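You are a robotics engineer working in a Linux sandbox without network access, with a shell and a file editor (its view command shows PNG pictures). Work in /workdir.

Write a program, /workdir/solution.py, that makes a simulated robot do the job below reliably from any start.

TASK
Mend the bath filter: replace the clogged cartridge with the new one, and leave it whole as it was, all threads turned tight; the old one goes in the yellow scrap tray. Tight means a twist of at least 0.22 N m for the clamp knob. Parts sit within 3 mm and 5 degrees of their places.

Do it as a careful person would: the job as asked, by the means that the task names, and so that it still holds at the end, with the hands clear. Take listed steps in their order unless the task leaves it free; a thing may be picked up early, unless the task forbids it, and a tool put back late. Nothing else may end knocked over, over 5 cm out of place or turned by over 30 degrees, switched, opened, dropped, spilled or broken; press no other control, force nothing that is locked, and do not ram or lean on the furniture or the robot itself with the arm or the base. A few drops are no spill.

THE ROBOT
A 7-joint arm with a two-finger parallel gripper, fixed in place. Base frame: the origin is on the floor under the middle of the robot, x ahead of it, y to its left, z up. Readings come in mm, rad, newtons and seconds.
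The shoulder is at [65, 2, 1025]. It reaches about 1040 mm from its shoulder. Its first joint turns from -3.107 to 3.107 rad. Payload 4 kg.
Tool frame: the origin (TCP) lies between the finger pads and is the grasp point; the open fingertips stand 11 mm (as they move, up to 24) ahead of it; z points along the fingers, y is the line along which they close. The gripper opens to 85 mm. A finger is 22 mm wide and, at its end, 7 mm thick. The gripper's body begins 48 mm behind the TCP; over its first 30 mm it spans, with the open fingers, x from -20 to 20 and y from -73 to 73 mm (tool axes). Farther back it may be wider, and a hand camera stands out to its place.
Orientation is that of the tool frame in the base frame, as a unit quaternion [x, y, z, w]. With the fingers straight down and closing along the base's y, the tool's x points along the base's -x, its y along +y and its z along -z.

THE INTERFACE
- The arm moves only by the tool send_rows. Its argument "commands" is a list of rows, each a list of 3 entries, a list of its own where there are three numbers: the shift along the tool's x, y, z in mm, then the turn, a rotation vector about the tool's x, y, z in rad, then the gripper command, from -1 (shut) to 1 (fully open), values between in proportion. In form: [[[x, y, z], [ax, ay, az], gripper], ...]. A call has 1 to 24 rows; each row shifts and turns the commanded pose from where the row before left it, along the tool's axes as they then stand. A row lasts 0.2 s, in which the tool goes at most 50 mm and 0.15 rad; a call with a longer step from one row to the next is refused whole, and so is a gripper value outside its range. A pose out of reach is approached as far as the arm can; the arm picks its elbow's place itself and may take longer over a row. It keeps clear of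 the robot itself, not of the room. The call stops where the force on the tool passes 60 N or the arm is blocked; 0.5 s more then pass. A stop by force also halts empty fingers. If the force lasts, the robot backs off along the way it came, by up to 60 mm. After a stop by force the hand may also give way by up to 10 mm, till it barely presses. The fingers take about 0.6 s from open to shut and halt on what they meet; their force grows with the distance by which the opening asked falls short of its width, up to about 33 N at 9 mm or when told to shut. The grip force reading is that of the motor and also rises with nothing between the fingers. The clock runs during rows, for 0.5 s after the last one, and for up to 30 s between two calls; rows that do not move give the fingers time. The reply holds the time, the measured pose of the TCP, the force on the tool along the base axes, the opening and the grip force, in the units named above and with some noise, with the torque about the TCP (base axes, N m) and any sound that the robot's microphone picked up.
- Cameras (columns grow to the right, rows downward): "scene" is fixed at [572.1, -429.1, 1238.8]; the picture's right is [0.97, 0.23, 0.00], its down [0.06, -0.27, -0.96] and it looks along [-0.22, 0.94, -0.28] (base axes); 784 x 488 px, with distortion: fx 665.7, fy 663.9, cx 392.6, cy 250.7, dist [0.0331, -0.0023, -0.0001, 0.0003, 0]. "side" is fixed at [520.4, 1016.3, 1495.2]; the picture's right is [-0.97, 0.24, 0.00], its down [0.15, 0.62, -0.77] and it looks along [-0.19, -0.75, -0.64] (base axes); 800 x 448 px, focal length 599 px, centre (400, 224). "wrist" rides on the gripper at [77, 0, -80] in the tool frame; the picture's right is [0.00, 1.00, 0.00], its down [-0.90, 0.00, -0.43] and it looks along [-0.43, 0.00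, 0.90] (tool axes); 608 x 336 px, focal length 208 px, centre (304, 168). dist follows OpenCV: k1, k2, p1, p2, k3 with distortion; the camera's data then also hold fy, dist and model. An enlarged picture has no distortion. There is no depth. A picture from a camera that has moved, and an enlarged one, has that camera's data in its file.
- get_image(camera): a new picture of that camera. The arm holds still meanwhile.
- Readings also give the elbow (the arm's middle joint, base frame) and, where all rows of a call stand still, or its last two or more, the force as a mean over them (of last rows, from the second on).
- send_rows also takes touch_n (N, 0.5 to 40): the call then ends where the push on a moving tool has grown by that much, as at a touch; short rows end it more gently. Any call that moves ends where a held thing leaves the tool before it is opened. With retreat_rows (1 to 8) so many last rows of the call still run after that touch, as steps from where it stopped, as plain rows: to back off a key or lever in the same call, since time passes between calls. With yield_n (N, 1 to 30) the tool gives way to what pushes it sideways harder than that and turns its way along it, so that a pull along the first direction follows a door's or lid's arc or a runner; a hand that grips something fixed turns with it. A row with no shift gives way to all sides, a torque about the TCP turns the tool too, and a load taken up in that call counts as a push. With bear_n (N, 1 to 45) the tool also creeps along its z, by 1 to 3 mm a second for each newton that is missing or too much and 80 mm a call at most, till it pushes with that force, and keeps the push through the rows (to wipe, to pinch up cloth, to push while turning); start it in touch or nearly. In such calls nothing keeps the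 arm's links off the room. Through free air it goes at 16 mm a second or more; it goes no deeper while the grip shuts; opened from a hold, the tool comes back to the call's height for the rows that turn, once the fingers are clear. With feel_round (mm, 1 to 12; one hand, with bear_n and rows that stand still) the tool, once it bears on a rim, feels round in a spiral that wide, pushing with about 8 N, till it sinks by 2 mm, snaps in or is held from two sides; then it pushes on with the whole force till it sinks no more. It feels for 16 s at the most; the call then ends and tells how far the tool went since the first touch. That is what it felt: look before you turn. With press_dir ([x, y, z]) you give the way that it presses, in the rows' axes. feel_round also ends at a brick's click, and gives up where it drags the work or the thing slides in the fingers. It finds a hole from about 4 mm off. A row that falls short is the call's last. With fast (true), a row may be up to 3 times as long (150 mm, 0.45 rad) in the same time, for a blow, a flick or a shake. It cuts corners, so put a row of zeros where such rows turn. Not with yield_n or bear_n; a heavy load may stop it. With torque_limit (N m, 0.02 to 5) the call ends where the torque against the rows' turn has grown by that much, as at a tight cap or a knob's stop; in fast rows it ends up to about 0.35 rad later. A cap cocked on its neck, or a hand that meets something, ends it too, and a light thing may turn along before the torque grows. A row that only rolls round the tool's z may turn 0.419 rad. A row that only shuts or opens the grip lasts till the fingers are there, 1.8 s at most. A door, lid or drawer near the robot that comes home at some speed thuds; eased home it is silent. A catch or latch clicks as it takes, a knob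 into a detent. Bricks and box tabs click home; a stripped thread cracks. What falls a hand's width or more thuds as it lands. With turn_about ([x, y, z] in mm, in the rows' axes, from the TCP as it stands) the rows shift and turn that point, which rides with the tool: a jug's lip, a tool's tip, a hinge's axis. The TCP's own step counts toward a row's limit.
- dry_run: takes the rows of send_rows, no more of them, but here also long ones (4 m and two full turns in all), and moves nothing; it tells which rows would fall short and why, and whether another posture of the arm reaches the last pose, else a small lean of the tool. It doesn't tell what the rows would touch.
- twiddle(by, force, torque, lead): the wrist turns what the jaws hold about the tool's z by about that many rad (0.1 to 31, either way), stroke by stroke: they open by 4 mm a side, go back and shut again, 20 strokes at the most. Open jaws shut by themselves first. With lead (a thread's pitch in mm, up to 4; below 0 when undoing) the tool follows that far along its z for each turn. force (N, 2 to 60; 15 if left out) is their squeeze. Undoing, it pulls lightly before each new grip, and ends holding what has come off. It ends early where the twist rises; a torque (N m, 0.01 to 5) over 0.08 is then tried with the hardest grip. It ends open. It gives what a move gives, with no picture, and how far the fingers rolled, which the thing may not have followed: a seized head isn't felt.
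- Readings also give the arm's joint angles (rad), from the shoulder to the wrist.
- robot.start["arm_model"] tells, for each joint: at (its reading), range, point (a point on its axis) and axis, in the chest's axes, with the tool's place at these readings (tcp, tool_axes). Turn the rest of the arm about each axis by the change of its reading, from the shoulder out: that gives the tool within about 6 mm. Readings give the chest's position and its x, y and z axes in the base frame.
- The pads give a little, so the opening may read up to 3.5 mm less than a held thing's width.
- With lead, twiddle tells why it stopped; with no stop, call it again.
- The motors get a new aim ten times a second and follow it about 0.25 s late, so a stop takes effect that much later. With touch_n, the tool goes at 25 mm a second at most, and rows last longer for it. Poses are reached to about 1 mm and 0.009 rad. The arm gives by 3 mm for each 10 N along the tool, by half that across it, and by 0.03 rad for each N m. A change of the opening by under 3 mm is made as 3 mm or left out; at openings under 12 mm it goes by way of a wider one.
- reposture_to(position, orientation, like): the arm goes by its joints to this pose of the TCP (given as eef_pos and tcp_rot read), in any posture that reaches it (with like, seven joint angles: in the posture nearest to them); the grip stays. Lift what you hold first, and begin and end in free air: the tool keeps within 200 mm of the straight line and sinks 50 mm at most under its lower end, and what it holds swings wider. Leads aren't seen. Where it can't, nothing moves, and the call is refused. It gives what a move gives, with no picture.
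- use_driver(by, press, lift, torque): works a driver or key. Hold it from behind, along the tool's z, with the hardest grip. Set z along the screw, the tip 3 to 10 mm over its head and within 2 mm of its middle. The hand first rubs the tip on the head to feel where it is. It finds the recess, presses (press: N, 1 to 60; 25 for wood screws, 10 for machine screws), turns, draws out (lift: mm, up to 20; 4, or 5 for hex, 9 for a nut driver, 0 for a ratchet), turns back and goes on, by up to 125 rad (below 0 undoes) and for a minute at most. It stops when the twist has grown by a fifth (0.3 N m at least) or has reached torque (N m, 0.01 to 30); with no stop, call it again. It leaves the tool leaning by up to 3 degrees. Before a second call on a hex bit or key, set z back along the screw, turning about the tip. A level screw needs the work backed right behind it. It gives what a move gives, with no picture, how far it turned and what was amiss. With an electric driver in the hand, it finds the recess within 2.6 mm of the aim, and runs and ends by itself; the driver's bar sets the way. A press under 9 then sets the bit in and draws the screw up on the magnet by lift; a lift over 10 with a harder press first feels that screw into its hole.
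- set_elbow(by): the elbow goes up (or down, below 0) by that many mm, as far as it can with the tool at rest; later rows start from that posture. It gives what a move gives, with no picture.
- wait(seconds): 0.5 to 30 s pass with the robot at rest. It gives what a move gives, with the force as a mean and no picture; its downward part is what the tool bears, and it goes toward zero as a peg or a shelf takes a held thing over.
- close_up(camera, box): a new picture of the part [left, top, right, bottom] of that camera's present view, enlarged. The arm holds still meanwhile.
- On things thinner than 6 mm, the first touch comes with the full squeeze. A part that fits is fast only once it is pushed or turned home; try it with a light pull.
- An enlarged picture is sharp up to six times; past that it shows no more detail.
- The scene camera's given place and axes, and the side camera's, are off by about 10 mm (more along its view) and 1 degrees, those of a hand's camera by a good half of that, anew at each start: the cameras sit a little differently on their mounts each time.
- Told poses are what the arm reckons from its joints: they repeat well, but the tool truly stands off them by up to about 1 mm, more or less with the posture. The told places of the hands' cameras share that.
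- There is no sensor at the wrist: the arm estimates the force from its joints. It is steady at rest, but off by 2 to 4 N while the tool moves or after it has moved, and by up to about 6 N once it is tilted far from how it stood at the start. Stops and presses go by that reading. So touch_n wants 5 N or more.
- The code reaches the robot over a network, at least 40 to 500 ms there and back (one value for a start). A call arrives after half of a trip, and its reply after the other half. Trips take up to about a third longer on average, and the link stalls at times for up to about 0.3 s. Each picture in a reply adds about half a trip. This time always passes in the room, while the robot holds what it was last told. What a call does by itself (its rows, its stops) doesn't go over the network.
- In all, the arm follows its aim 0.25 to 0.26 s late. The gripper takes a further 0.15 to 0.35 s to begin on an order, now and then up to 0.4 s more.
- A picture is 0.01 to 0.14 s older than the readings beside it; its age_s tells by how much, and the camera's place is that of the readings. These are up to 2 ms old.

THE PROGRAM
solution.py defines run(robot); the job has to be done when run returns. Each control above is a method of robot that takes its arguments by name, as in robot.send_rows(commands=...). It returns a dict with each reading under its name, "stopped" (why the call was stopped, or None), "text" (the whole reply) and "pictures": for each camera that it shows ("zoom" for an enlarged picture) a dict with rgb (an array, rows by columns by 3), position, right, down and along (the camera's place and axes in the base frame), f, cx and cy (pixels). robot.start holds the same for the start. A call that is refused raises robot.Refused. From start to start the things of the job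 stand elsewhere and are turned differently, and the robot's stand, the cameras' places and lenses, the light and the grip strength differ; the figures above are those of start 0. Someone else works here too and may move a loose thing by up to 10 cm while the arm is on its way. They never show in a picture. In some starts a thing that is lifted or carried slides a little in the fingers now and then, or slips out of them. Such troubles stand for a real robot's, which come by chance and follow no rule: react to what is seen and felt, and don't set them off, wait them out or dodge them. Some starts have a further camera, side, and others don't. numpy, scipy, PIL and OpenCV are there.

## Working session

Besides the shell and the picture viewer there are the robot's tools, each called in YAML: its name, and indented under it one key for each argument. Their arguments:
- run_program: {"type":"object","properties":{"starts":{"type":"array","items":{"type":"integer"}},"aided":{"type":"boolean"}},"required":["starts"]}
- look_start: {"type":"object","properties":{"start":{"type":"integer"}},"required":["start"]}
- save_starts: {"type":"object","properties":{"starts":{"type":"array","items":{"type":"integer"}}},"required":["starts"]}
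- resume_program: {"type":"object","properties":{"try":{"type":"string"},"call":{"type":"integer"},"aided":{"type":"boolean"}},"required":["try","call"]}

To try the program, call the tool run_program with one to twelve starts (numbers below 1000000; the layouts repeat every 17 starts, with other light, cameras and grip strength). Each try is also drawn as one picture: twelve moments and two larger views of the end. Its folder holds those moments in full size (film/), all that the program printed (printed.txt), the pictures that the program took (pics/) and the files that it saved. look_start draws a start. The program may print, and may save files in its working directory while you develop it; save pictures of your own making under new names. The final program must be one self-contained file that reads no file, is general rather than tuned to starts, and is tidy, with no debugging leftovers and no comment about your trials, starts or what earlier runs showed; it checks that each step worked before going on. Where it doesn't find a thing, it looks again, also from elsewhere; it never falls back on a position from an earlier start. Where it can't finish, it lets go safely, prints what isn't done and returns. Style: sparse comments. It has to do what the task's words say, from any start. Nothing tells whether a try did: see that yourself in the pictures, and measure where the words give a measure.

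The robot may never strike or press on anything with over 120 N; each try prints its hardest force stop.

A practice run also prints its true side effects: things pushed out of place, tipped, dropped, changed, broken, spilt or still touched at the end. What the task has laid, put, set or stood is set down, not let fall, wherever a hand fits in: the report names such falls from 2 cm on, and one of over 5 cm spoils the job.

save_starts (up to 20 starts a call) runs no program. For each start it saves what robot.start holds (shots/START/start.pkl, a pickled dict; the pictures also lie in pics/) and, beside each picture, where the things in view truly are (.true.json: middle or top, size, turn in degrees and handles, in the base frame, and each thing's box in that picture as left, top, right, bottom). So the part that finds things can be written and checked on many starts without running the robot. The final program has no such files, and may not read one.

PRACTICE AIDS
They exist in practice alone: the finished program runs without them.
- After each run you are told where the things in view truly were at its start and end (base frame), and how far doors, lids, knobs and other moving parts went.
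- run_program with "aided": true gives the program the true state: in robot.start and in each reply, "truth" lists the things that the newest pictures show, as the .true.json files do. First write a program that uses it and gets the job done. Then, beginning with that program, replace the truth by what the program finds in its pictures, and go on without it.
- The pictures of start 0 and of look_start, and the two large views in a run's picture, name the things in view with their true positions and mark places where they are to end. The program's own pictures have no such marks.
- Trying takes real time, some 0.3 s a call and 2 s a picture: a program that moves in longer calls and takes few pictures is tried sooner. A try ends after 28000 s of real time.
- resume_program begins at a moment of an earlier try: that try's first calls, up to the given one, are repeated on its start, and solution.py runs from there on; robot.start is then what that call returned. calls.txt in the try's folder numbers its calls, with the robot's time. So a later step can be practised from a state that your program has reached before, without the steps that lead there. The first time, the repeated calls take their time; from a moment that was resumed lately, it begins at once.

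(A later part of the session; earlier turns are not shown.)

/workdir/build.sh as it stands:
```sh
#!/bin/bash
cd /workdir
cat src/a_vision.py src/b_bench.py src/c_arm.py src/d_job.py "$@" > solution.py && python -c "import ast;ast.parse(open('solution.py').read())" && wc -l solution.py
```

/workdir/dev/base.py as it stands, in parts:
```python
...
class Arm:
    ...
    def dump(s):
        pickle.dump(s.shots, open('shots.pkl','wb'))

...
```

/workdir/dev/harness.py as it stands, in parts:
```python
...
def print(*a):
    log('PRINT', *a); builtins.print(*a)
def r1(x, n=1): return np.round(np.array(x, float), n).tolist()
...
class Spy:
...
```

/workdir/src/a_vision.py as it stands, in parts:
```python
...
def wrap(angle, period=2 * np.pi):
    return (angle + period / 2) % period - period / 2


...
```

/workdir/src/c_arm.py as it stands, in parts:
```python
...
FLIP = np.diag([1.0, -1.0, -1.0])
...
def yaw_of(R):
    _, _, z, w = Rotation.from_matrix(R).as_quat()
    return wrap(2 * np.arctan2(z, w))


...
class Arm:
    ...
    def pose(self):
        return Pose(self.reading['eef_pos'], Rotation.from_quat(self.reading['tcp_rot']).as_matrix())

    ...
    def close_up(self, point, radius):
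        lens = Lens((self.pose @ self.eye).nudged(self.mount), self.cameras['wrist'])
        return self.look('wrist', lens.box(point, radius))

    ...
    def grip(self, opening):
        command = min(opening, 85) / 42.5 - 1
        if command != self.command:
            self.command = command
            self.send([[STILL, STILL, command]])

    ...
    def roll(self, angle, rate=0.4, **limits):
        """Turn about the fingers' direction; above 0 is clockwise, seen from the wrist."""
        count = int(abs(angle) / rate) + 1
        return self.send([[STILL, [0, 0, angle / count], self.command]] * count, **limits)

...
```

View /workdir/runs/019_start11/film.png

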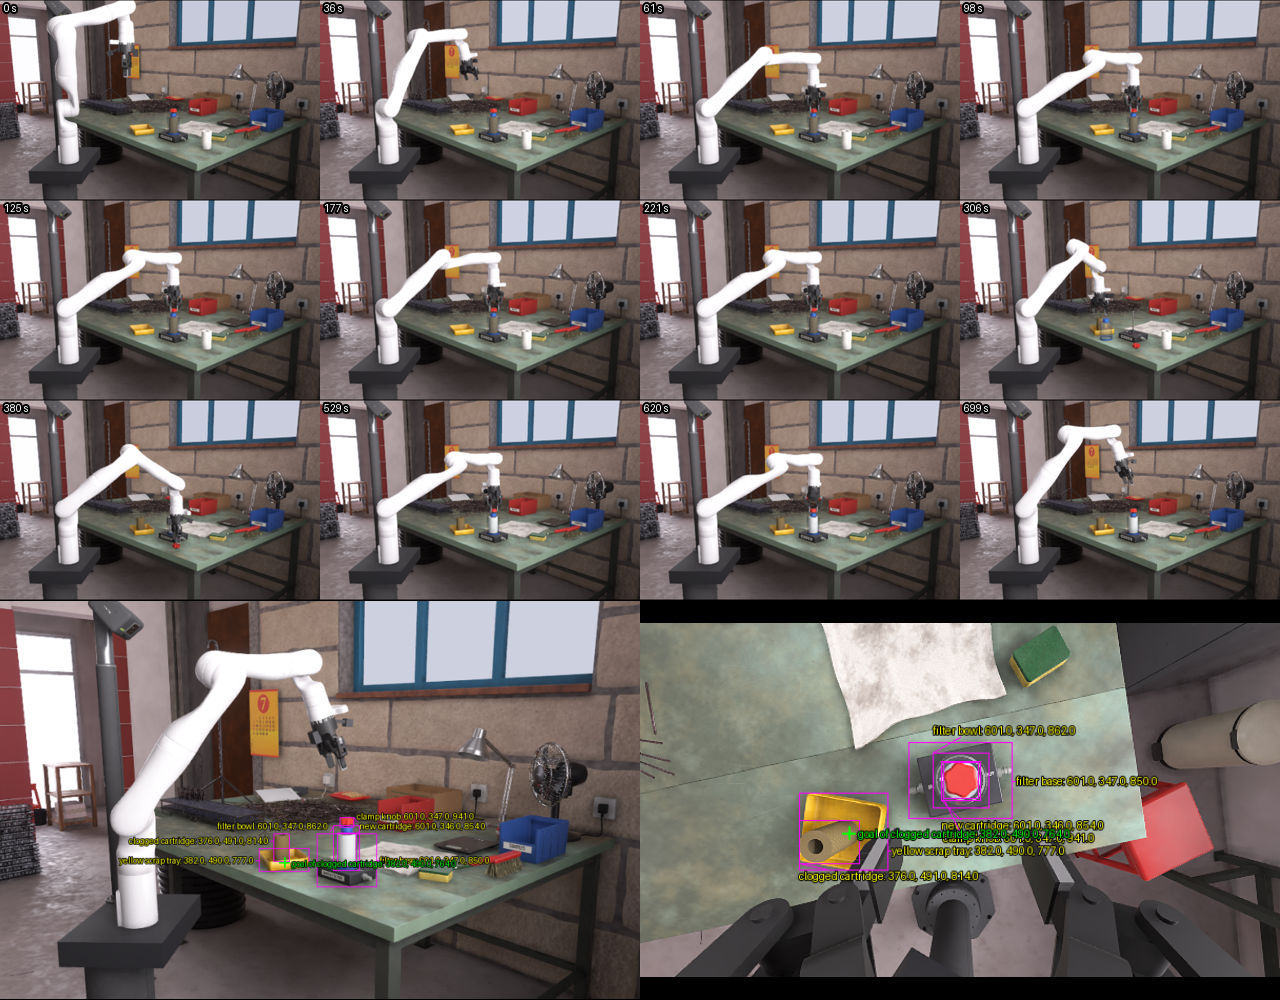

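```bash
cd /workdir; grep -v "^   #" runs/019_start11/log.txt | cut -c1-170 | awk 'NR<32 || NR>60' | grep -v "^knob_is_free\|^seize_knob" | head -150; tail -1 runs/019_start11/log.txt | rev | cut -c1-90 | rev
```

```text
calibrate
sight_knob scene
 -> sight_knob None (None None) 
sight_knob wrist
 -> sight_knob None (None None) 
sight_knob side
 -> sight_knob None (P[605.8, 361.8, 933.3]/0.5 view) 
sight_knob wrist [605.79, 361.79, 933.31]
 -> sight_knob None (P[607.6, 348.6, 962.3]/0.0 view) 
sight_knob wrist [607.57, 348.59, 962.35]
 -> sight_knob None (P[607.2, 348.5, 962.9]/0.3 view) 
sight_knob wrist [607.16, 348.5, 962.86]
 -> sight_knob None (P[609.2, 349.4, 959.9]/0.2 view) 
sight_knob wrist [603.36, 345.71, 957.15]
 -> sight_knob None (P[595.5, 352.1, 960.2]/0.1 view) 
sight_knob wrist [601.39, 346.57, 957.03]
 -> sight_knob None (P[600.9, 338.8, 959.7]/0.3 view) 
sight_knob wrist [601.42, 346.62, 957.0]
 -> sight_knob None (P[609.0, 349.4, 959.8]/0.1 view) 
FOOT [601.5, 346.5, 760.7] mount [-1.908, 4.192, 8.18, -0.005, 0.001, -0.008] ERR [0.5, -0.5, 0.7] tilt 0 yaw -45.0
survey
locate new cartridge [601.53, 346.5, 760.71] 450
 -> spot new cartridge P[792.0, 182.1, 861.2]/0.3 ERR [0.7, 0.9, 1.2] tilt 0 yaw -142.0 m0.00 m0.92 m0.92
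TRAY P[377.5, 490.5, 760.7]/0.0 {'name': 'yellow scrap tray', 'centre': [382.0, 490.0, 777.0], 'size': [150.0, 140.0, 35.0], 'yaw': -67.0, 'tilt': 0, 'foot_top_z': [760.0
undo_knob
approach clamp knob -1.57
 -> inspect clamp knob P[601.5, 346.6, 955.3]/0.2 ERR [0.6, -0.4, 1.3] tilt 0 yaw -45.0 m0.92 m0.92 m0.91
 -> inspect clamp knob P[601.8, 346.6, 954.4]/0.5 ERR [0.9, -0.3, 0.4] tilt 0 yaw -45.0 m0.92 m0.91 m0.94
 -> inspect clamp knob P[601.8, 346.5, 954.7]/0.7 ERR [0.8, -0.3, 0.7] tilt 0 yaw -45.0 m0.91 m0.94 m0.96
 -> seize_knob None 0.01 
 -> seize_knob None 5.12 
 -> knob_is_free None False 
 -> inspect clamp knob P[601.7, 346.3, 960.2]/0.5 ERR [0.7, -0.6, 0.2] tilt 0 yaw 140.0 m0.95 m0.96 m0.97
 -> seize_knob None 5.54 
 -> knob_is_free None False 
 -> inspect clamp knob P[602.0, 346.1, 960.9]/0.5 ERR [1.0, -0.8, 0.9] tilt 0 yaw -40.0 m0.96 m0.97 m0.97
 -> seize_knob None 6.24 
 -> knob_is_free None False 
 -> inspect clamp knob P[601.8, 346.4, 961.6]/0.5 ERR [0.8, -0.5, 0.6] tilt 0 yaw 140.0 m0.97 m0.97 m0.95
 -> seize_knob None 6.91 
 -> knob_is_free None True 
lift clamp knob
 -> check_hold clamp knob P[602.1, 345.6, 966.6]/0.6 ERR [1.2, -0.5, 0.6] tilt 0 yaw -40.0 m0.94 m0.96 m0.87
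 -> check_hold clamp knob P[602.4, 345.4, 978.7]/1.6 ERR [1.0, -0.4, 0.7] tilt 0 yaw -40.0 m0.93 m0.93 m0.92
take clamp knob
park
carry ([617.53, 162.5, 786.71] [429.53, 334.5, 786.71] [661.53, 118.5, 786.71]) 35
 -> carry clamp knob P[617.5, 162.5, 786.7]/0.0 ERR [0.5, -2.5, -34.3] tilt 1 yaw -149.0
 -> check_hold clamp knob P[617.4, 164.4, 821.5]/1.2 ERR [1.2, 0.3, 0.5] tilt 1 yaw -149.0 m0.94 m0.94 m0.65
touch_down P[617.5, 162.5, 786.7]/0.0 6 5
 -> check_hold clamp knob P[618.6, 162.9, 786.7]/0.2 ERR [0.6, -0.1, 0.7] tilt 1 yaw -149.0 m0.96 m0.96 m0.67
 -> touch_down clamp knob True 
release
 -> inspect clamp knob P[618.7, 163.0, 786.8]/0.5 ERR [0.8, -0.0, 0.8] tilt 0 yaw -149.0 m0.96 m0.67 m1.00
take filter bowl
approach filter bowl
 -> inspect filter bowl P[602.2, 346.7, 928.1]/0.2 ERR [1.0, -0.5, 0.1] tilt 0 yaw -45.0 m0.67 m1.00 m0.70
 -> inspect filter bowl P[602.3, 346.9, 927.7]/0.2 ERR [1.3, -0.3, -0.3] tilt 0 yaw -45.0 m1.00 m0.70 m0.68
lift filter bowl
 -> check_hold filter bowl P[602.6, 347.1, 927.8]/0.4 ERR [1.2, -0.2, -0.2] tilt 0 yaw -45.0 m0.64 m0.64 m0.00
 -> check_hold filter bowl P[602.6, 346.8, 1083.7]/0.2 ERR [1.3, -0.3, -0.3] tilt 0 yaw -45.0 m0.84 m0.84 m0.00
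park
carry ([429.53, 334.5, 892.71] [465.53, 286.5, 892.71] [537.53, 214.5, 892.71]) 35
 -> carry filter bowl P[429.5, 334.5, 892.7]/0.0 ERR [1.5, 0.5, -35.3] tilt 0 yaw -35.0
 -> check_hold filter bowl P[428.7, 334.6, 927.7]/0.3 ERR [0.9, 0.3, -0.3] tilt 0 yaw -35.0 m0.84 m0.84 m0.00
touch_down P[429.5, 334.5, 892.7]/0.0 6 5
 -> check_hold filter bowl P[429.6, 336.1, 892.2]/0.1 ERR [1.5, 0.1, 0.2] tilt 0 yaw -35.0 m0.77 m0.78 m0.00
 -> touch_down filter bowl True 
release
 -> inspect filter bowl P[429.4, 335.3, 892.0]/0.2 ERR [1.3, 0.2, -0.0] tilt 0 yaw -35.0 m0.78 m0.00 m0.81
take clogged cartridge
approach clogged cartridge
 -> inspect clogged cartridge P[602.3, 346.8, 904.5]/0.1 ERR [1.3, -0.2, 0.5] tilt 0 yaw -45.0 m0.00 m0.81 m0.82
 -> inspect clogged cartridge P[602.6, 347.0, 904.6]/0.1 ERR [1.7, 0.0, 0.6] tilt 0 yaw -45.0 m0.81 m0.82 m0.81
lift clogged cartridge
 -> check_hold clogged cartridge P[602.9, 346.1, 904.5]/0.1 ERR [2.0, 0.2, 0.5] tilt 0 yaw -45.0 m0.72 m0.72 m0.00
 -> check_hold clogged cartridge P[603.5, 345.9, 1052.0]/0.1 ERR [1.5, -0.1, 0.0] tilt 0 yaw -45.0 m0.81 m0.81 m0.00
scrap
carry ([377.53, 490.5, 864.71]) 60
 -> carry clogged cartridge P[377.5, 490.5, 864.7]/0.0 ERR [-0.5, 1.5, -60.3] tilt 0 yaw -20.0
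 -> check_hold clogged cartridge P[378.7, 489.5, 924.9]/0.6 ERR [1.0, 0.1, -0.1] tilt 0 yaw -20.0 m0.80 m0.80 m0.47
touch_down P[377.5, 490.5, 864.7]/0.0 6 5
 -> check_hold clogged cartridge P[377.9, 492.0, 864.5]/0.0 ERR [0.9, 0.0, 0.5] tilt 0 yaw -20.0 m0.81 m0.82 m0.46
 -> touch_down clogged cartridge True 
release
 -> inspect clogged cartridge P[377.7, 491.1, 864.7]/0.1 ERR [1.7, 0.1, 0.7] tilt 0 yaw -20.0 m0.82 m0.46 m0.91
take new cartridge
approach new cartridge
 -> inspect new cartridge P[792.7, 181.0, 861.1]/0.1 ERR [1.8, 0.0, 1.1] tilt 0 yaw -142.0 m0.46 m0.91 m0.86
 -> inspect new cartridge P[792.7, 181.2, 860.6]/0.1 ERR [1.8, 0.2, 0.6] tilt 0 yaw -142.0 m0.91 m0.86 m0.87
lift new cartridge
 -> check_hold new cartridge P[792.7, 180.9, 860.9]/0.1 ERR [1.7, -0.0, 0.9] tilt 0 yaw -142.0 m0.81 m0.81 m0.00
 -> check_hold new cartridge P[792.9, 181.7, 885.2]/0.1 ERR [1.9, -0.3, 0.2] tilt 0 yaw -142.0 m0.81 m0.81 m0.00
fit
thread_on
carry ([601.53, 346.5, 1052.71]) 0 0.00
 -> carry new cartridge P[601.5, 346.5, 1052.7]/0.0 ERR [1.5, -0.5, 0.7] tilt 0 yaw -123.0
 -> check_hold new cartridge P[601.7, 346.6, 1053.0]/0.4 ERR [1.7, 0.9, 1.0] tilt 0 yaw -123.0 m0.86 m0.86 m0.00
 -> check_hold new cartridge P[600.8, 347.3, 929.6]/0.2 ERR [1.7, 0.4, 0.6] tilt 0 yaw -123.0 m0.85 m0.85 m0.00
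touch_down P[601.5, 346.5, 904.7]/0.0 6 3.50
 -> check_hold new cartridge P[602.3, 346.4, 904.9]/0.0 ERR [1.3, 0.4, 0.9] tilt 0 yaw -123.0 m0.81 m0.81 m0.45
 -> touch_down new cartridge True 
release
 -> inspect new cartridge P[601.7, 346.6, 904.9]/0.1 ERR [1.8, 0.6, 0.9] tilt 0 yaw -123.0 m0.81 m0.45 m0.86
take filter bowl
approach filter bowl
 -> inspect filter bowl P[429.4, 335.3, 892.4]/0.1 ERR [1.3, 0.2, 0.4] tilt 0 yaw -35.0 m0.45 m0.86 m0.80
 -> inspect filter bowl P[429.4, 335.6, 892.2]/0.1 ERR [1.3, 0.5, 0.2] tilt 0 yaw -35.0 m0.86 m0.80 m0.82
lift filter bowl
 -> check_hold filter bowl P[429.5, 336.0, 892.0]/0.3 ERR [1.1, 0.0, -0.0] tilt 0 yaw -35.0 m0.79 m0.79 m0.00
 -> check_hold filter bowl P[429.3, 335.8, 916.2]/0.6 ERR [0.6, -0.1, 0.2] tilt 1 yaw -35.0 m0.82 m0.83 m0.00
fit
thread_on
carry ([601.71, 346.56, 1084.71]) 0 0.00
 -> carry filter bowl P[601.7, 346.6, 1084.7]/0.0 ERR [-0.3, -0.4, -0.3] tilt 1 yaw -45.0
 -> check_hold filter bowl P[602.0, 346.9, 1084.9]/0.6 ERR [0.7, -0.0, -0.1] tilt 1 yaw -45.0 m0.85 m0.84 m0.00
 -> check_hold filter bowl P[601.3, 346.0, 954.7]/0.0 ERR [1.2, 0.0, -0.3] tilt 0 yaw -45.0 m0.79 m0.79 m0.00
touch_down P[601.7, 346.6, 928.7]/0.0 6 3.50
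 -> check_hold filter bowl P[602.0, 346.8, 927.7]/0.2 ERR [1.0, -0.4, -0.3] tilt 0 yaw -45.0 m0.67 m0.67 m0.00
 -> touch_down filter bowl True 
release
 -> inspect filter bowl P[601.7, 346.7, 928.2]/0.1 ERR [0.7, -0.4, 0.2] tilt 0 yaw -45.0 m0.67 m0.00 m0.73
take clamp knob
approach clamp knob
 -> inspect clamp knob P[618.6, 162.8, 786.7]/0.7 ERR [0.7, -0.2, 0.7] tilt 0 yaw -149.0 m0.00 m0.73 m1.00
 -> inspect clamp knob P[618.8, 162.9, 786.7]/0.3 ERR [0.9, -0.1, 0.7] tilt 0 yaw -149.0 m0.73 m1.00 m0.99
lift clamp knob
 -> check_hold clamp knob P[618.8, 162.9, 786.8]/2.1 ERR [1.0, -0.6, 0.8] tilt 1 yaw -149.0 m0.95 m0.94 m0.61
 -> check_hold clamp knob P[618.8, 162.9, 811.9]/2.4 ERR [0.9, -0.6, -0.1] tilt 1 yaw -149.0 m0.95 m0.93 m0.51
start_thread
thread_on
carry ([601.68, 346.73, 978.71]) 0 2
 -> carry clamp knob P[601.7, 346.7, 978.7]/0.0 ERR [-0.3, 0.7, 0.7] tilt 1 yaw -18.0
 -> check_hold clamp knob P[602.3, 346.0, 978.3]/1.6 ERR [0.5, -0.3, 0.3] tilt 1 yaw -18.0 m0.87 m0.85 m0.57
touch_down P[601.7, 346.7, 954.7]/0.0 6 10.00
 -> check_hold clamp knob P[601.9, 346.5, 961.9]/1.6 ERR [1.2, -0.7, 1.0] tilt 0 yaw -18.0 m0.86 m0.85 m0.85
 -> touch_down clamp knob True 
 -> knob_is_free clamp knob False 
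 -> check_hold clamp knob P[601.5, 346.3, 961.2]/0.9 ERR [0.7, -0.6, 0.2] tilt 0 yaw 113.0 m0.85 m0.84 m0.82
tighten
 -> inspect clamp knob P[601.6, 346.2, 961.1]/1.3 ERR [0.8, -1.0, 0.1] tilt 0 yaw 113.0 m0.84 m0.82 m0.95
 -> seize_knob None 6.41 
 -> inspect clamp knob P[601.8, 346.3, 960.7]/1.2 ERR [0.9, -0.9, 0.7] tilt 0 yaw -67.0 m0.82 m0.95 m0.99
 -> seize_knob None 5.97 
 -> inspect clamp knob P[601.8, 346.4, 959.8]/1.2 ERR [0.9, -0.8, 0.8] tilt 0 yaw 112.0 m0.95 m0.99 m1.00
 -> seize_knob None 5.06 
 -> inspect clamp knob P[601.8, 346.4, 959.2]/1.1 ERR [0.9, -0.8, 0.2] tilt 0 yaw -68.0 m0.99 m1.00 m1.00
 -> seize_knob None 4.50 
 -> inspect clamp knob P[602.1, 346.3, 958.7]/1.3 ERR [1.3, -0.9, 0.7] tilt 0 yaw 112.0 m1.00 m1.00 m1.00
 -> seize_knob None 3.95 bash: rev: command not found
bash: rev: command not found
```

```bash
cd /workdir; for s in 0 7 11 14; do echo == $s; tail -n 42 runs/019_start$s/log.txt | grep -v "pic\|^seize\|^twist" | cut -c1-200 | sed 's/j \[.*\] / /' | tail -n 25 | cut -c1-150; tail -n 1 runs/019_start$s/log.txt | grep -o "calls.*"; done
```

```text
== 0
   #391 send 24 {'torque_limit': 0.45} t 566.2 [494.5, 454.4, 959.5] F [0.4, -0.4, 0.9] o 40.4 32.2  
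   #392 send 24 {'torque_limit': 0.45} t 572.7 [494.7, 454.3, 959.1] F [-0.7, -2.6, 4.5] o 40.8 32.5  stopped in row 23: the torque grew by the amount
   #393 send 1  t 573.9 [494.7, 454.3, 959.2] F [-0.1, -0.7, 0.6] o 56.8 0.0  
   #394 send 4  t 575.9 [494.6, 454.7, 959.4] F [0.0, 0.1, 1.5] o 56.8 0.2  
 -> inspect clamp knob P[494.8, 454.3, 955.6]/0.2 ERR [-0.2, 1.2, 1.6] tilt 0 yaw -32.0 m0.80 m0.75 m1.00
   #396 send 2  t 577.1 [495.3, 453.5, 957.7] F [-0.3, -0.6, 2.1] o 56.8 0.0  
   #397 send 1  t 577.9 [494.8, 454.7, 958.6] F [-0.5, -1.2, 1.2] o 56.8 0.0  
   #398 send 1  t 579.2 [494.7, 454.7, 958.6] F [0.7, -1.0, 2.9] o 40.4 33.0  
 -> seize_knob None -0.21 
   #399 send 9  t 581.6 [494.4, 454.7, 958.6] F [0.7, -0.6, 1.1] o 40.4 32.5  
 -> twist None 0.09 
   #424 send 24 {'torque_limit': 0.45} t 613.3 [494.7, 454.7, 958.5] F [-0.6, 0.0, 0.2] o 40.4 33.0  stopped in row 14: the torque grew by the amount 
   #425 send 6  t 615.1 [494.8, 454.7, 958.5] F [1.2, -1.7, 3.0] o 40.4 32.6  
   #426 send 3  t 616.4 [494.9, 454.7, 958.5] F [2.6, -0.4, 1.5] o 40.8 33.3  
 -> twist None 0.24 
   #451 send 3  t 644.3 [494.9, 454.6, 958.4] F [1.2, 0.0, 1.6] o 40.8 33.1  
 -> twist None 0.37 
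   #476 send 3  t 672.2 [494.7, 454.3, 958.3] F [0.4, 0.7, 0.9] o 40.8 33.1  
 -> twist None 0.33 
   #501 send 1  t 700.2 [494.7, 454.5, 959.1] F [0.0, -0.1, 0.2] o 62.8 0.1  
   #502 send 3  t 701.4 [494.4, 455.4, 998.3] F [0.6, 0.6, 0.3] o 62.8 0.0  
PRINT The knob took a twist of about 0.24 N m.
   #503 send 4  t 702.8 [464.2, 422.6, 1132.2] F [1.3, 0.0, 0.4] o 62.8 0.0  
   #504 send 3  t 704.1 [467.8, 425.3, 1131.3] F [0.2, -0.6, 2.4] o 62.8 0.1  
   #505 send 1  t 705.0 [467.1, 425.3, 1132.0] F [0.4, -1.9, 1.3] o 62.8 0.0  
calls 505 pics 88 cpu 19.057025404 real 519.642927646637
== 7
   #389 send 24 {'torque_limit': 0.45} t 552.0 [601.0, 347.3, 958.8] F [2.5, -0.9, -0.4] o 40.3 40.7  
   #390 send 24 {'torque_limit': 0.45} t 559.5 [601.0, 346.8, 958.6] F [0.0, 0.8, -0.5] o 40.3 40.8  stopped in row 23: the torque grew by the amount 
   #391 send 1  t 560.7 [601.0, 346.8, 958.5] F [-0.2, -0.4, 0.2] o 56.9 0.0  
   #392 send 4  t 562.7 [601.7, 346.2, 958.3] F [-1.2, -1.3, 0.0] o 56.9 0.2  
 -> inspect clamp knob P[600.0, 346.9, 955.5]/0.3 ERR [-0.9, -0.1, 1.5] tilt 0 yaw -45.0 m0.86 m0.85 m0.99
   #394 send 2  t 563.9 [599.1, 347.7, 958.4] F [0.4, -0.7, 0.5] o 56.9 0.0  
   #395 send 1  t 564.8 [600.3, 346.5, 957.9] F [-0.7, 0.3, 0.8] o 56.9 0.1  
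   #396 send 1  t 566.0 [600.3, 346.6, 957.9] F [0.5, 0.0, 1.7] o 40.3 40.8  
 -> seize_knob None -0.11 
   #397 send 9  t 568.4 [600.5, 346.5, 957.9] F [3.7, 0.3, -1.3] o 40.3 40.7  
 -> twist None -0.13 
   #422 send 24 {'torque_limit': 0.45} t 598.7 [600.2, 346.5, 957.9] F [-0.1, 0.3, 1.8] o 40.3 41.5  stopped in row 12: the torque grew by the amount 
   #423 send 6  t 600.6 [600.1, 346.5, 957.8] F [1.2, -0.9, 0.8] o 40.3 41.3  
   #424 send 3  t 601.8 [600.1, 346.5, 957.7] F [0.5, 1.3, 0.9] o 40.7 40.9  
 -> twist None 0.02 
   #449 send 3  t 630.5 [600.3, 346.5, 957.2] F [-0.2, -3.3, 0.9] o 40.7 40.5  
 -> twist None 0.07 
   #474 send 3  t 658.4 [600.3, 346.7, 957.8] F [2.5, -3.5, 0.3] o 40.7 41.1  
 -> twist None 0.10 
   #499 send 1  t 687.2 [600.3, 346.7, 958.0] F [-0.7, -1.5, 2.0] o 62.6 0.0  
   #500 send 3  t 688.4 [600.3, 346.8, 997.4] F [-0.8, -1.2, -1.1] o 62.6 0.1  
PRINT The knob took a twist of about 0.23 N m.
   #501 send 4  t 689.8 [554.3, 316.6, 1132.3] F [0.8, -1.5, 0.4] o 62.6 0.1  
   #502 send 3  t 691.1 [566.9, 324.5, 1130.9] F [1.4, -1.2, -0.4] o 62.6 0.2  
   #503 send 1  t 691.9 [568.1, 325.1, 1132.3] F [-1.2, -1.7, 1.0] o 62.6 0.0  
calls 503 pics 89 cpu 16.190660995 real 484.9840569496155
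== 11
   #390 send 1  t 576.1 [601.5, 346.5, 957.5] F [-2.3, 0.2, 1.4] o 40.5 24.6  
 -> seize_knob None -0.03 
   #391 send 24 {'torque_limit': 0.45} t 582.0 [601.4, 346.5, 957.2] F [-4.0, 0.8, 0.8] o 40.5 24.5  
   #392 send 24 {'torque_limit': 0.45} t 588.3 [601.6, 346.5, 957.0] F [0.6, 2.8, -0.3] o 40.5 24.3  stopped in row 23: the torque grew by the amount 
   #393 send 1  t 589.6 [601.6, 346.5, 957.0] F [0.8, 1.5, -0.8] o 56.8 0.1  
   #394 send 4  t 591.9 [601.3, 347.0, 955.9] F [-0.2, 2.6, -1.7] o 56.8 0.1  
 -> inspect clamp knob P[602.4, 346.4, 954.6]/1.2 ERR [1.4, -0.9, 0.6] tilt 0 yaw -46.0 m1.00 m1.00 m0.99
   #396 send 2  t 593.2 [602.7, 346.4, 958.9] F [0.8, 1.6, -1.0] o 56.8 0.1  
   #397 send 1  t 594.1 [603.0, 346.2, 956.6] F [1.0, 2.5, -0.3] o 56.8 0.1  
   #398 send 1  t 595.9 [601.7, 346.8, 956.7] F [-1.1, 3.5, -1.5] o 40.7 24.7  
 -> seize_knob None -0.11 
   #399 send 9  t 598.4 [601.6, 346.8, 956.7] F [-2.6, 4.1, 0.2] o 40.7 24.9  
 -> twist None -0.07 
   #424 send 24 {'torque_limit': 0.45} t 629.3 [601.8, 346.4, 956.7] F [-1.0, 2.9, -0.3] o 40.7 24.9  stopped in row 5: the torque grew by the amount 
   #425 send 6  t 631.2 [601.8, 346.4, 956.6] F [-0.1, 3.0, -1.0] o 40.5 24.7  
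   #426 send 3  t 632.5 [601.8, 346.4, 956.6] F [-0.1, 2.4, 0.9] o 40.5 24.0  
 -> twist None 0.08 
   #451 send 3  t 663.0 [601.7, 346.6, 955.8] F [0.8, 1.8, -1.2] o 40.5 24.2  
 -> twist None 0.35 
   #476 send 1  t 693.6 [601.7, 346.6, 955.4] F [0.4, 1.6, 0.8] o 62.7 0.0  
   #477 send 3  t 694.9 [602.0, 346.2, 995.9] F [0.8, 2.0, -2.4] o 62.7 0.0  
PRINT The knob took a twist of about 0.42 N m.
   #478 send 4  t 696.4 [554.3, 316.6, 1132.0] F [1.9, 2.0, -0.4] o 62.7 0.0  
   #479 send 5  t 698.2 [568.4, 325.5, 1129.7] F [1.1, 2.2, -1.5] o 62.7 0.0  
   #480 send 1  t 699.1 [568.1, 325.2, 1130.9] F [1.3, 2.5, -1.9] o 62.7 0.0  
calls 480 pics 92 cpu 14.902277734 real 498.9623739719391
== 14
 -> inspect clamp knob P[566.7, 381.0, 955.8]/1.0 ERR [0.9, -1.1, 1.8] tilt 0 yaw 115.0 m0.78 m0.77 m0.76
   #387 send 1  t 619.5 [566.5, 381.1, 958.5] F [-1.6, 0.6, 0.2] o 56.8 0.1  
   #388 send 1  t 620.5 [567.6, 380.4, 958.8] F [-2.3, 1.4, 0.5] o 56.8 0.1  
   #389 send 1  t 622.3 [567.2, 380.5, 958.9] F [-1.6, 1.4, 1.1] o 40.5 34.1  
 -> seize_knob None 0.50 
   #390 send 24 {'torque_limit': 0.45} t 628.7 [565.3, 380.7, 958.7] F [-5.4, -1.3, -0.2] o 40.5 33.5  
   #391 send 24 {'torque_limit': 0.45} t 634.9 [565.2, 382.5, 958.5] F [-2.0, 2.3, 0.2] o 40.5 33.9  stopped in row 24: the torque grew by the amount 
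   #392 send 1  t 636.3 [565.2, 382.5, 958.6] F [-1.2, 0.6, 0.4] o 56.8 0.1  
   #393 send 4  t 638.5 [565.9, 381.9, 958.7] F [-1.0, 1.6, 1.2] o 56.8 0.1  
 -> inspect clamp knob P[566.7, 381.2, 954.9]/0.9 ERR [0.7, -1.0, 0.9] tilt 0 yaw -45.0 m0.77 m0.76 m0.98
   #395 send 1  t 640.0 [566.4, 381.3, 958.0] F [-2.2, 0.6, 0.5] o 56.8 0.0  
   #396 send 1  t 641.1 [566.0, 381.4, 956.7] F [-1.5, 1.0, 1.0] o 56.8 0.1  
   #397 send 1  t 643.0 [566.1, 381.4, 956.7] F [-0.4, -0.1, 2.0] o 40.5 34.0  
 -> seize_knob None -0.44 
   #398 send 9  t 645.5 [566.3, 381.4, 956.8] F [-1.4, 1.5, -0.1] o 40.5 34.1  
 -> twist None -0.06 
   #423 send 24 {'torque_limit': 0.45} t 681.6 [566.1, 381.4, 956.7] F [-0.6, 1.3, 0.8] o 40.5 33.5  stopped in row 10: the torque grew by the amount 
   #424 send 6  t 683.6 [566.1, 381.4, 956.7] F [-1.9, 1.0, 1.9] o 40.5 33.1  
   #425 send 3  t 685.0 [566.1, 381.4, 956.6] F [-0.4, 0.5, 2.1] o 40.5 33.6  
 -> twist None 0.26 
   #450 send 1  t 718.2 [566.1, 381.5, 956.8] F [-1.0, 0.8, 0.7] o 63.6 0.1  
   #451 send 3  t 719.6 [566.2, 380.9, 997.1] F [-1.6, 0.9, -1.5] o 63.6 0.1  
PRINT The knob took a twist of about 0.32 N m.
   #452 send 4  t 721.3 [529.4, 353.5, 1130.7] F [-1.2, -0.1, 0.9] o 63.6 0.1  
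   #453 send 4  t 723.0 [534.8, 356.8, 1131.0] F [-1.3, 1.0, 1.4] o 63.6 0.1  
calls 453 pics 90 cpu 17.786025517 real 483.3755943775177
```

```bash
cd /workdir; sed -n '396,401p' runs/019_start11/calls.txt; sed -n '394,399p' runs/019_start7/calls.txt; cat > /tmp/probe.py <<'E'

def run(robot):
    spy = Spy(robot); arm = Arm.__new__(Arm); arm.robot, arm.reading, arm.command = spy, robot.start, -1.0
    out = []
    def note(tag):
        ws = [robot.wait(seconds=0.5) for _ in range(40)]
        T = np.array([w['wrist_torque'] for w in ws])
        r = robot.close_up(camera='wrist', box=[204, 100, 404, 250])
        y = {t['name']: t['yaw'] for t in r['truth']}
        out.append((tag, T, r['pictures']['zoom'], ws[-1], y))
        builtins.print(tag, 'tool', round(np.degrees(yaw_of(arm.pose.R @ FLIP)), 1), 'knob', y.get('clamp knob'), 'base', y.get('filter base'), 'T', r1(T[:, 2].mean(), 2), r1(T[:20, 2].mean(), 2), r1(T[:, 2].std(), 2), 'F', ws[-1]['force'], 'o', ws[-1]['opening'], ws[-1]['gripper_force'], [k for k in arm.reading if 'sound' in k or 'hear' in k])
    note('start')
    arm.roll(-0.7, 0.06); note('back')
    for i in range(17):
        arm.roll(0.1, 0.035); note(i)
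    pickle.dump(out, open('o.pkl', 'wb'))
E
./build.sh dev/harness.py /tmp/probe.py
```

```text
396 593.2 s send_rows
397 594.1 s send_rows
398 595.9 s send_rows
399 598.4 s send_rows
400 599.5 s wait
401 600.7 s wait
394 563.9 s send_rows
395 564.8 s send_rows
396 566.0 s send_rows
397 568.4 s send_rows
398 569.5 s wait
399 570.6 s wait
1235 solution.py
```

resume_program:
  try: "019_start11"
  call: 398
  aided: true

```text
start 11: the program crashed; ended at 644 s after 41 calls; force stops 0; side effects: bf knob is still touched; picture: runs/020_start11/film.png
truly, at the start (base frame, mm): new cartridge middle [791.0, 181.0, 810.0], turned -142.0 degrees; filter bowl middle [601.0, 347.0, 862.0], turned -45.0 degrees; clamp knob middle [601.0, 347.0, 941.0], turned -45.0 degrees; clogged cartridge middle [601.0, 347.0, 854.0], turned -45.0 degrees; yellow scrap tray top [382.0, 490.0, 764.0], turned -67.0 degrees
truly, at the end (base frame, mm): new cartridge middle [601.0, 346.0, 854.0], turned -123.0 degrees; filter bowl middle [601.0, 347.0, 862.0], turned -45.0 degrees; clamp knob middle [602.0, 347.0, 941.0], turned -45.0 degrees; clogged cartridge middle [376.0, 491.0, 814.0], turned -20.0 degrees; yellow scrap tray top [382.0, 490.0, 764.0], turned -67.0 degrees; filter base middle [602.0, 347.0, 850.0], turned -45.0 degrees; yellow scrap tray middle [382.0, 490.0, 777.0], turned -67.0 degrees; sponge middle [884.0, 347.0, 776.0]; stained cotton rag middle [783.0, 591.0, 763.0], its own corners [[538.0, 562.0, 767.0], [797.0, 362.0, 764.0], [1006.0, 612.0, 765.0], [748.0, 812.0, 763.0]], 100% lying open
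Traceback (most recent call last):
  File "solution.py", line 1231, in run
    note('start')
    ~~~~^^^^^^^^^
  File "solution.py", line 1228, in note
    y = {t['name']: t['yaw'] for t in r['truth']}
                    ~^^^^^^^
KeyError: 'yaw'
```

resume_program:
  try: "019_start7"
  call: 396
  aided: true

```text
start 7: the program crashed; ended at 610 s after 41 calls; force stops 0; side effects: bf knob is still touched; picture: runs/021_start7/film.png
truly, at the start (base frame, mm): new cartridge middle [618.0, 149.0, 810.0], turned 115.0 degrees; filter bowl middle [601.0, 347.0, 862.0], turned -45.0 degrees; clamp knob middle [601.0, 347.0, 941.0], turned -45.0 degrees; clogged cartridge middle [601.0, 347.0, 854.0], turned -45.0 degrees; yellow scrap tray top [451.0, 509.0, 764.0], turned -53.0 degrees
truly, at the end (base frame, mm): new cartridge middle [601.0, 346.0, 854.0], turned 133.0 degrees; filter bowl middle [601.0, 346.0, 862.0], turned -44.0 degrees; clamp knob middle [601.0, 347.0, 941.0], turned -45.0 degrees; clogged cartridge middle [449.0, 511.0, 814.0], turned -25.0 degrees; yellow scrap tray top [451.0, 509.0, 764.0], turned -53.0 degrees; filter base middle [601.0, 347.0, 850.0], turned -45.0 degrees; yellow scrap tray middle [451.0, 509.0, 777.0], turned -53.0 degrees; sponge middle [884.0, 347.0, 776.0]; stained cotton rag middle [783.0, 591.0, 763.0], its own corners [[538.0, 562.0, 767.0], [797.0, 362.0, 764.0], [1006.0, 612.0, 765.0], [748.0, 812.0, 763.0]], 100% lying open
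Traceback (most recent call last):
  File "solution.py", line 1231, in run
    note('start')
    ~~~~^^^^^^^^^
  File "solution.py", line 1228, in note
    y = {t['name']: t['yaw'] for t in r['truth']}
                    ~^^^^^^^
KeyError: 'yaw'
```

```bash
cd /workdir; sed -i "s/t\['yaw'\] for/t.get('yaw') for/" /tmp/probe.py; ./build.sh dev/harness.py /tmp/probe.py
```

```text
1235 solution.py
```

resume_program:
  try: "019_start11"
  call: 398
  aided: true

```text
start 11: the program ran to its end; ended at 1532 s after 797 calls; force stops 0; side effects: bf knob is still touched; picture: runs/022_start11/film.png
truly, at the start (base frame, mm): new cartridge middle [791.0, 181.0, 810.0], turned -142.0 degrees; filter bowl middle [601.0, 347.0, 862.0], turned -45.0 degrees; clamp knob middle [601.0, 347.0, 941.0], turned -45.0 degrees; clogged cartridge middle [601.0, 347.0, 854.0], turned -45.0 degrees; yellow scrap tray top [382.0, 490.0, 764.0], turned -67.0 degrees
truly, at the end (base frame, mm): new cartridge middle [601.0, 346.0, 854.0], turned -124.0 degrees; filter bowl middle [602.0, 346.0, 862.0], turned -45.0 degrees; clamp knob middle [602.0, 346.0, 941.0], turned -61.0 degrees; clogged cartridge middle [376.0, 491.0, 814.0], turned -20.0 degrees; yellow scrap tray top [382.0, 490.0, 764.0], turned -67.0 degrees; filter base middle [602.0, 346.0, 850.0], turned -46.0 degrees; yellow scrap tray middle [382.0, 490.0, 777.0], turned -67.0 degrees; sponge middle [884.0, 347.0, 776.0]; stained cotton rag middle [783.0, 591.0, 763.0], its own corners [[538.0, 562.0, 767.0], [797.0, 362.0, 764.0], [1006.0, 612.0, 765.0], [748.0, 812.0, 763.0]], 100% lying open
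start tool 59.7 knob -45.0 base -45.0 T 0.04 0.02 0.13 F [-3.0, 4.5, -0.5] o 40.5 24.2 []
back tool 99.5 knob -5.0 base -45.0 T -0.05 -0.05 0.01 F [-2.1, 3.8, -0.7] o 40.5 23.8 []
0 tool 94.1 knob -11.0 base -45.0 T -0.03 -0.02 0.02 F [-2.5, 3.2, -1.2] o 40.5 24.6 []
1 tool 88.5 knob -17.0 base -45.0 T 0.13 0.13 0.02 F [0.9, 1.1, -0.8] o 40.5 23.9 []
2 tool 82.8 knob -22.0 base -45.0 T 0.21 0.21 0.02 F [-1.1, 1.5, -1.3] o 40.5 24.4 []
3 tool 77.2 knob -28.0 base -45.0 T 0.08 0.08 0.05 F [1.8, 2.6, -3.9] o 40.5 24.0 []
4 tool 71.7 knob -34.0 base -45.0 T 0.19 0.23 0.1 F [-1.1, 0.7, -2.9] o 40.5 24.3 []
5 tool 66.1 knob -39.0 base -45.0 T 0.12 0.08 0.12 F [0.1, 1.2, -1.7] o 40.5 24.7 []
6 tool 60.4 knob -45.0 base -45.0 T 0.16 0.2 0.15 F [-1.4, 2.1, -2.5] o 40.7 24.2 []
7 tool 55.1 knob -50.0 base -45.0 T 0.22 0.25 0.22 F [1.6, 2.8, -2.0] o 40.7 25.1 []
8 tool 49.0 knob -55.0 base -45.0 T 0.32 0.35 0.12 F [0.5, 2.5, -1.5] o 40.7 24.6 []
9 tool 43.2 knob -58.0 base -45.0 T 0.32 0.3 0.07 F [-1.9, 3.1, 0.0] o 41.1 24.9 []
10 tool 37.7 knob -59.0 base -45.0 T 0.17 0.2 0.1 F [-2.6, 1.2, -0.9] o 41.6 25.3 []
11 tool 31.7 knob -59.0 base -45.0 T 0.05 0.06 0.1 F [1.6, 1.0, -1.4] o 42.0 25.2 []
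12 tool 25.9 knob -58.0 base -45.0 T 0.05 0.08 0.11 F [1.6, -0.2, -2.9] o 41.6 25.1 []
13 tool 19.9 knob -57.0 base -45.0 T -0.05 -0.03 0.12 F [3.3, -0.3, -1.6] o 40.7 24.6 []
14 tool 15.2 knob -59.0 base -46.0 T 0.26 0.32 0.17 F [1.3, 1.9, -2.2] o 40.7 24.0 []
15 tool 9.3 knob -60.0 base -46.0 T 0.32 0.44 0.19 F [-0.4, 0.5, -1.3] o 41.1 24.7 []
16 tool 3.4 knob -61.0 base -46.0 T 0.06 0.15 0.19 F [-0.4, 1.2, -1.7] o 42.0 24.5 []
```

resume_program:
  try: "019_start7"
  call: 396
  aided: true

```text
start 7: the program ran to its end; ended at 1441 s after 797 calls; force stops 0; side effects: bf knob is still touched; picture: runs/023_start7/film.png
truly, at the start (base frame, mm): new cartridge middle [618.0, 149.0, 810.0], turned 115.0 degrees; filter bowl middle [601.0, 347.0, 862.0], turned -45.0 degrees; clamp knob middle [601.0, 347.0, 941.0], turned -45.0 degrees; clogged cartridge middle [601.0, 347.0, 854.0], turned -45.0 degrees; yellow scrap tray top [451.0, 509.0, 764.0], turned -53.0 degrees
truly, at the end (base frame, mm): new cartridge middle [602.0, 346.0, 854.0], turned 131.0 degrees; filter bowl middle [602.0, 346.0, 862.0], turned -45.0 degrees; clamp knob middle [602.0, 347.0, 941.0], turned -71.0 degrees; clogged cartridge middle [449.0, 511.0, 814.0], turned -25.0 degrees; yellow scrap tray top [451.0, 509.0, 764.0], turned -53.0 degrees; filter base middle [602.0, 347.0, 850.0], turned -46.0 degrees; yellow scrap tray middle [451.0, 509.0, 777.0], turned -53.0 degrees; sponge middle [884.0, 347.0, 776.0]; stained cotton rag middle [783.0, 591.0, 763.0], its own corners [[538.0, 562.0, 767.0], [797.0, 362.0, 764.0], [1006.0, 612.0, 765.0], [748.0, 812.0, 763.0]], 100% lying open
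start tool 59.5 knob -45.0 base -45.0 T -0.07 -0.05 0.2 F [-1.3, -0.6, -0.2] o 40.3 40.6 []
back tool 99.5 knob -5.0 base -45.0 T -0.1 -0.11 0.01 F [1.7, 0.4, 0.4] o 40.3 40.4 []
0 tool 94.1 knob -11.0 base -45.0 T -0.01 -0.0 0.01 F [-1.8, 0.1, -3.6] o 40.3 41.3 []
1 tool 88.5 knob -16.0 base -45.0 T -0.13 -0.13 0.02 F [-0.7, -2.9, -3.3] o 40.3 41.0 []
2 tool 82.8 knob -22.0 base -45.0 T -0.01 -0.0 0.02 F [-1.8, -2.6, -3.2] o 40.3 40.8 []
3 tool 77.1 knob -28.0 base -45.0 T -0.05 -0.01 0.06 F [-2.0, -1.2, -1.6] o 40.3 40.6 []
4 tool 71.6 knob -34.0 base -45.0 T -0.19 -0.12 0.15 F [-1.0, -0.7, -3.2] o 40.3 40.7 []
5 tool 65.9 knob -39.0 base -45.0 T -0.08 -0.09 0.16 F [-2.8, -2.6, -0.9] o 40.3 40.5 []
6 tool 60.4 knob -45.0 base -45.0 T -0.04 -0.07 0.2 F [-1.2, -1.6, 0.5] o 40.7 41.2 []
7 tool 54.9 knob -50.0 base -45.0 T -0.02 0.01 0.26 F [-0.8, -0.6, 2.0] o 40.7 40.7 []
8 tool 48.9 knob -56.0 base -45.0 T -0.01 -0.1 0.3 F [-1.0, -1.1, -1.2] o 40.7 40.9 []
9 tool 43.9 knob -61.0 base -45.0 T 0.05 0.08 0.19 F [-1.4, -0.6, -0.9] o 40.7 41.1 []
10 tool 37.9 knob -66.0 base -46.0 T 0.16 -0.0 0.27 F [-1.5, 0.3, -0.2] o 40.7 41.4 []
11 tool 33.2 knob -71.0 base -46.0 T 0.26 0.23 0.19 F [-0.3, 0.0, 0.3] o 40.7 40.4 []
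12 tool 26.2 knob -72.0 base -46.0 T 0.14 0.14 0.12 F [0.1, -0.3, -0.1] o 41.8 40.9 []
13 tool 20.4 knob -72.0 base -46.0 T 0.13 0.1 0.12 F [-0.2, -0.4, 0.0] o 42.1 41.0 []
14 tool 14.5 knob -72.0 base -46.0 T -0.15 -0.12 0.14 F [-0.1, -1.2, 1.3] o 41.8 40.8 []
15 tool 8.6 knob -69.0 base -46.0 T -0.28 -0.17 0.2 F [0.5, 0.6, 0.8] o 40.7 41.3 []
16 tool 3.7 knob -71.0 base -46.0 T 0.23 0.22 0.24 F [-0.9, -1.2, 0.1] o 40.7 41.2 []
```

```bash
cd /workdir; cat > /tmp/probe.py <<'E'

def run(robot):
    spy = Spy(robot); arm = Arm.__new__(Arm); arm.robot, arm.reading, arm.command = spy, robot.start, -1.0
    def mean(n): return np.array([robot.wait(seconds=0.5)['wrist_torque'][2] for _ in range(n)])
    def yaw():
        r = robot.close_up(camera='wrist', box=[204, 100, 404, 250])
        return {t['name']: t.get('yaw') for t in r['truth']}.get('clamp knob')
    for i, rate in enumerate([0.035, 0.035, 0.035, 0.1, 0.1, 0.3]):
        arm.roll(-0.7, 0.1)
        k = yaw(); arm.roll(np.radians(k + 60), rate); first = arm.reading['wrist_torque'][2]
        T = mean(70); o = arm.opening; k = yaw()
        arm.grip(56); Z = mean(6)
        builtins.print(rate, 'knob', k, 'o', o, 'first', first, 'T', r1([T[:10].mean(), T[10:30].mean(), T[30:].mean(), T.std()], 2), 'open', r1(Z.mean(), 2), 'net', r1(T.mean() - Z.mean(), 2))
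        t = np.degrees(yaw_of(arm.pose.R @ FLIP))
        arm.roll(np.radians(wrap(t - k - 105, 30)), 0.1); arm.grip(0)
E
./build.sh dev/harness.py /tmp/probe.py
```

```text
1234 solution.py
```

resume_program:
  try: "019_start11"
  call: 398
  aided: true

```text
start 11: the program ran to its end; ended at 1199 s after 499 calls; force stops 0; side effects: bf knob is still touched; picture: runs/024_start11/film.png
truly, at the start (base frame, mm): new cartridge middle [791.0, 181.0, 810.0], turned -142.0 degrees; filter bowl middle [601.0, 347.0, 862.0], turned -45.0 degrees; clamp knob middle [601.0, 347.0, 941.0], turned -45.0 degrees; clogged cartridge middle [601.0, 347.0, 854.0], turned -45.0 degrees; yellow scrap tray top [382.0, 490.0, 764.0], turned -67.0 degrees
truly, at the end (base frame, mm): new cartridge middle [602.0, 346.0, 854.0], turned -124.0 degrees; filter bowl middle [602.0, 346.0, 862.0], turned -45.0 degrees; clamp knob middle [603.0, 346.0, 941.0], turned -56.0 degrees; clogged cartridge middle [376.0, 491.0, 814.0], turned -20.0 degrees; yellow scrap tray top [382.0, 490.0, 764.0], turned -67.0 degrees; filter base middle [603.0, 346.0, 850.0], turned -46.0 degrees; yellow scrap tray middle [382.0, 490.0, 777.0], turned -67.0 degrees; sponge middle [884.0, 347.0, 776.0]; stained cotton rag middle [783.0, 591.0, 763.0], its own corners [[538.0, 562.0, 767.0], [797.0, 362.0, 764.0], [1006.0, 612.0, 765.0], [748.0, 812.0, 763.0]], 100% lying open
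0.035 knob -57.0 o 40.7 first 0.88 T [0.42, 0.43, 0.4, 0.1] open 0.21 net 0.2
0.035 knob -52.0 o 41.1 first 0.34 T [-0.01, -0.21, 0.1, 0.24] open -0.03 net 0.03
0.035 knob -58.0 o 40.7 first 0.65 T [0.17, 0.22, 0.22, 0.21] open -0.07 net 0.28
0.1 knob -51.0 o 41.6 first 0.54 T [0.29, 0.18, 0.18, 0.19] open 0.07 net 0.12
0.1 knob -54.0 o 41.1 first 0.73 T [0.44, 0.38, 0.36, 0.17] open 0.06 net 0.31
0.3 knob -56.0 o 41.1 first 0.72 T [0.23, 0.24, 0.24, 0.16] open 0.1 net 0.14
```

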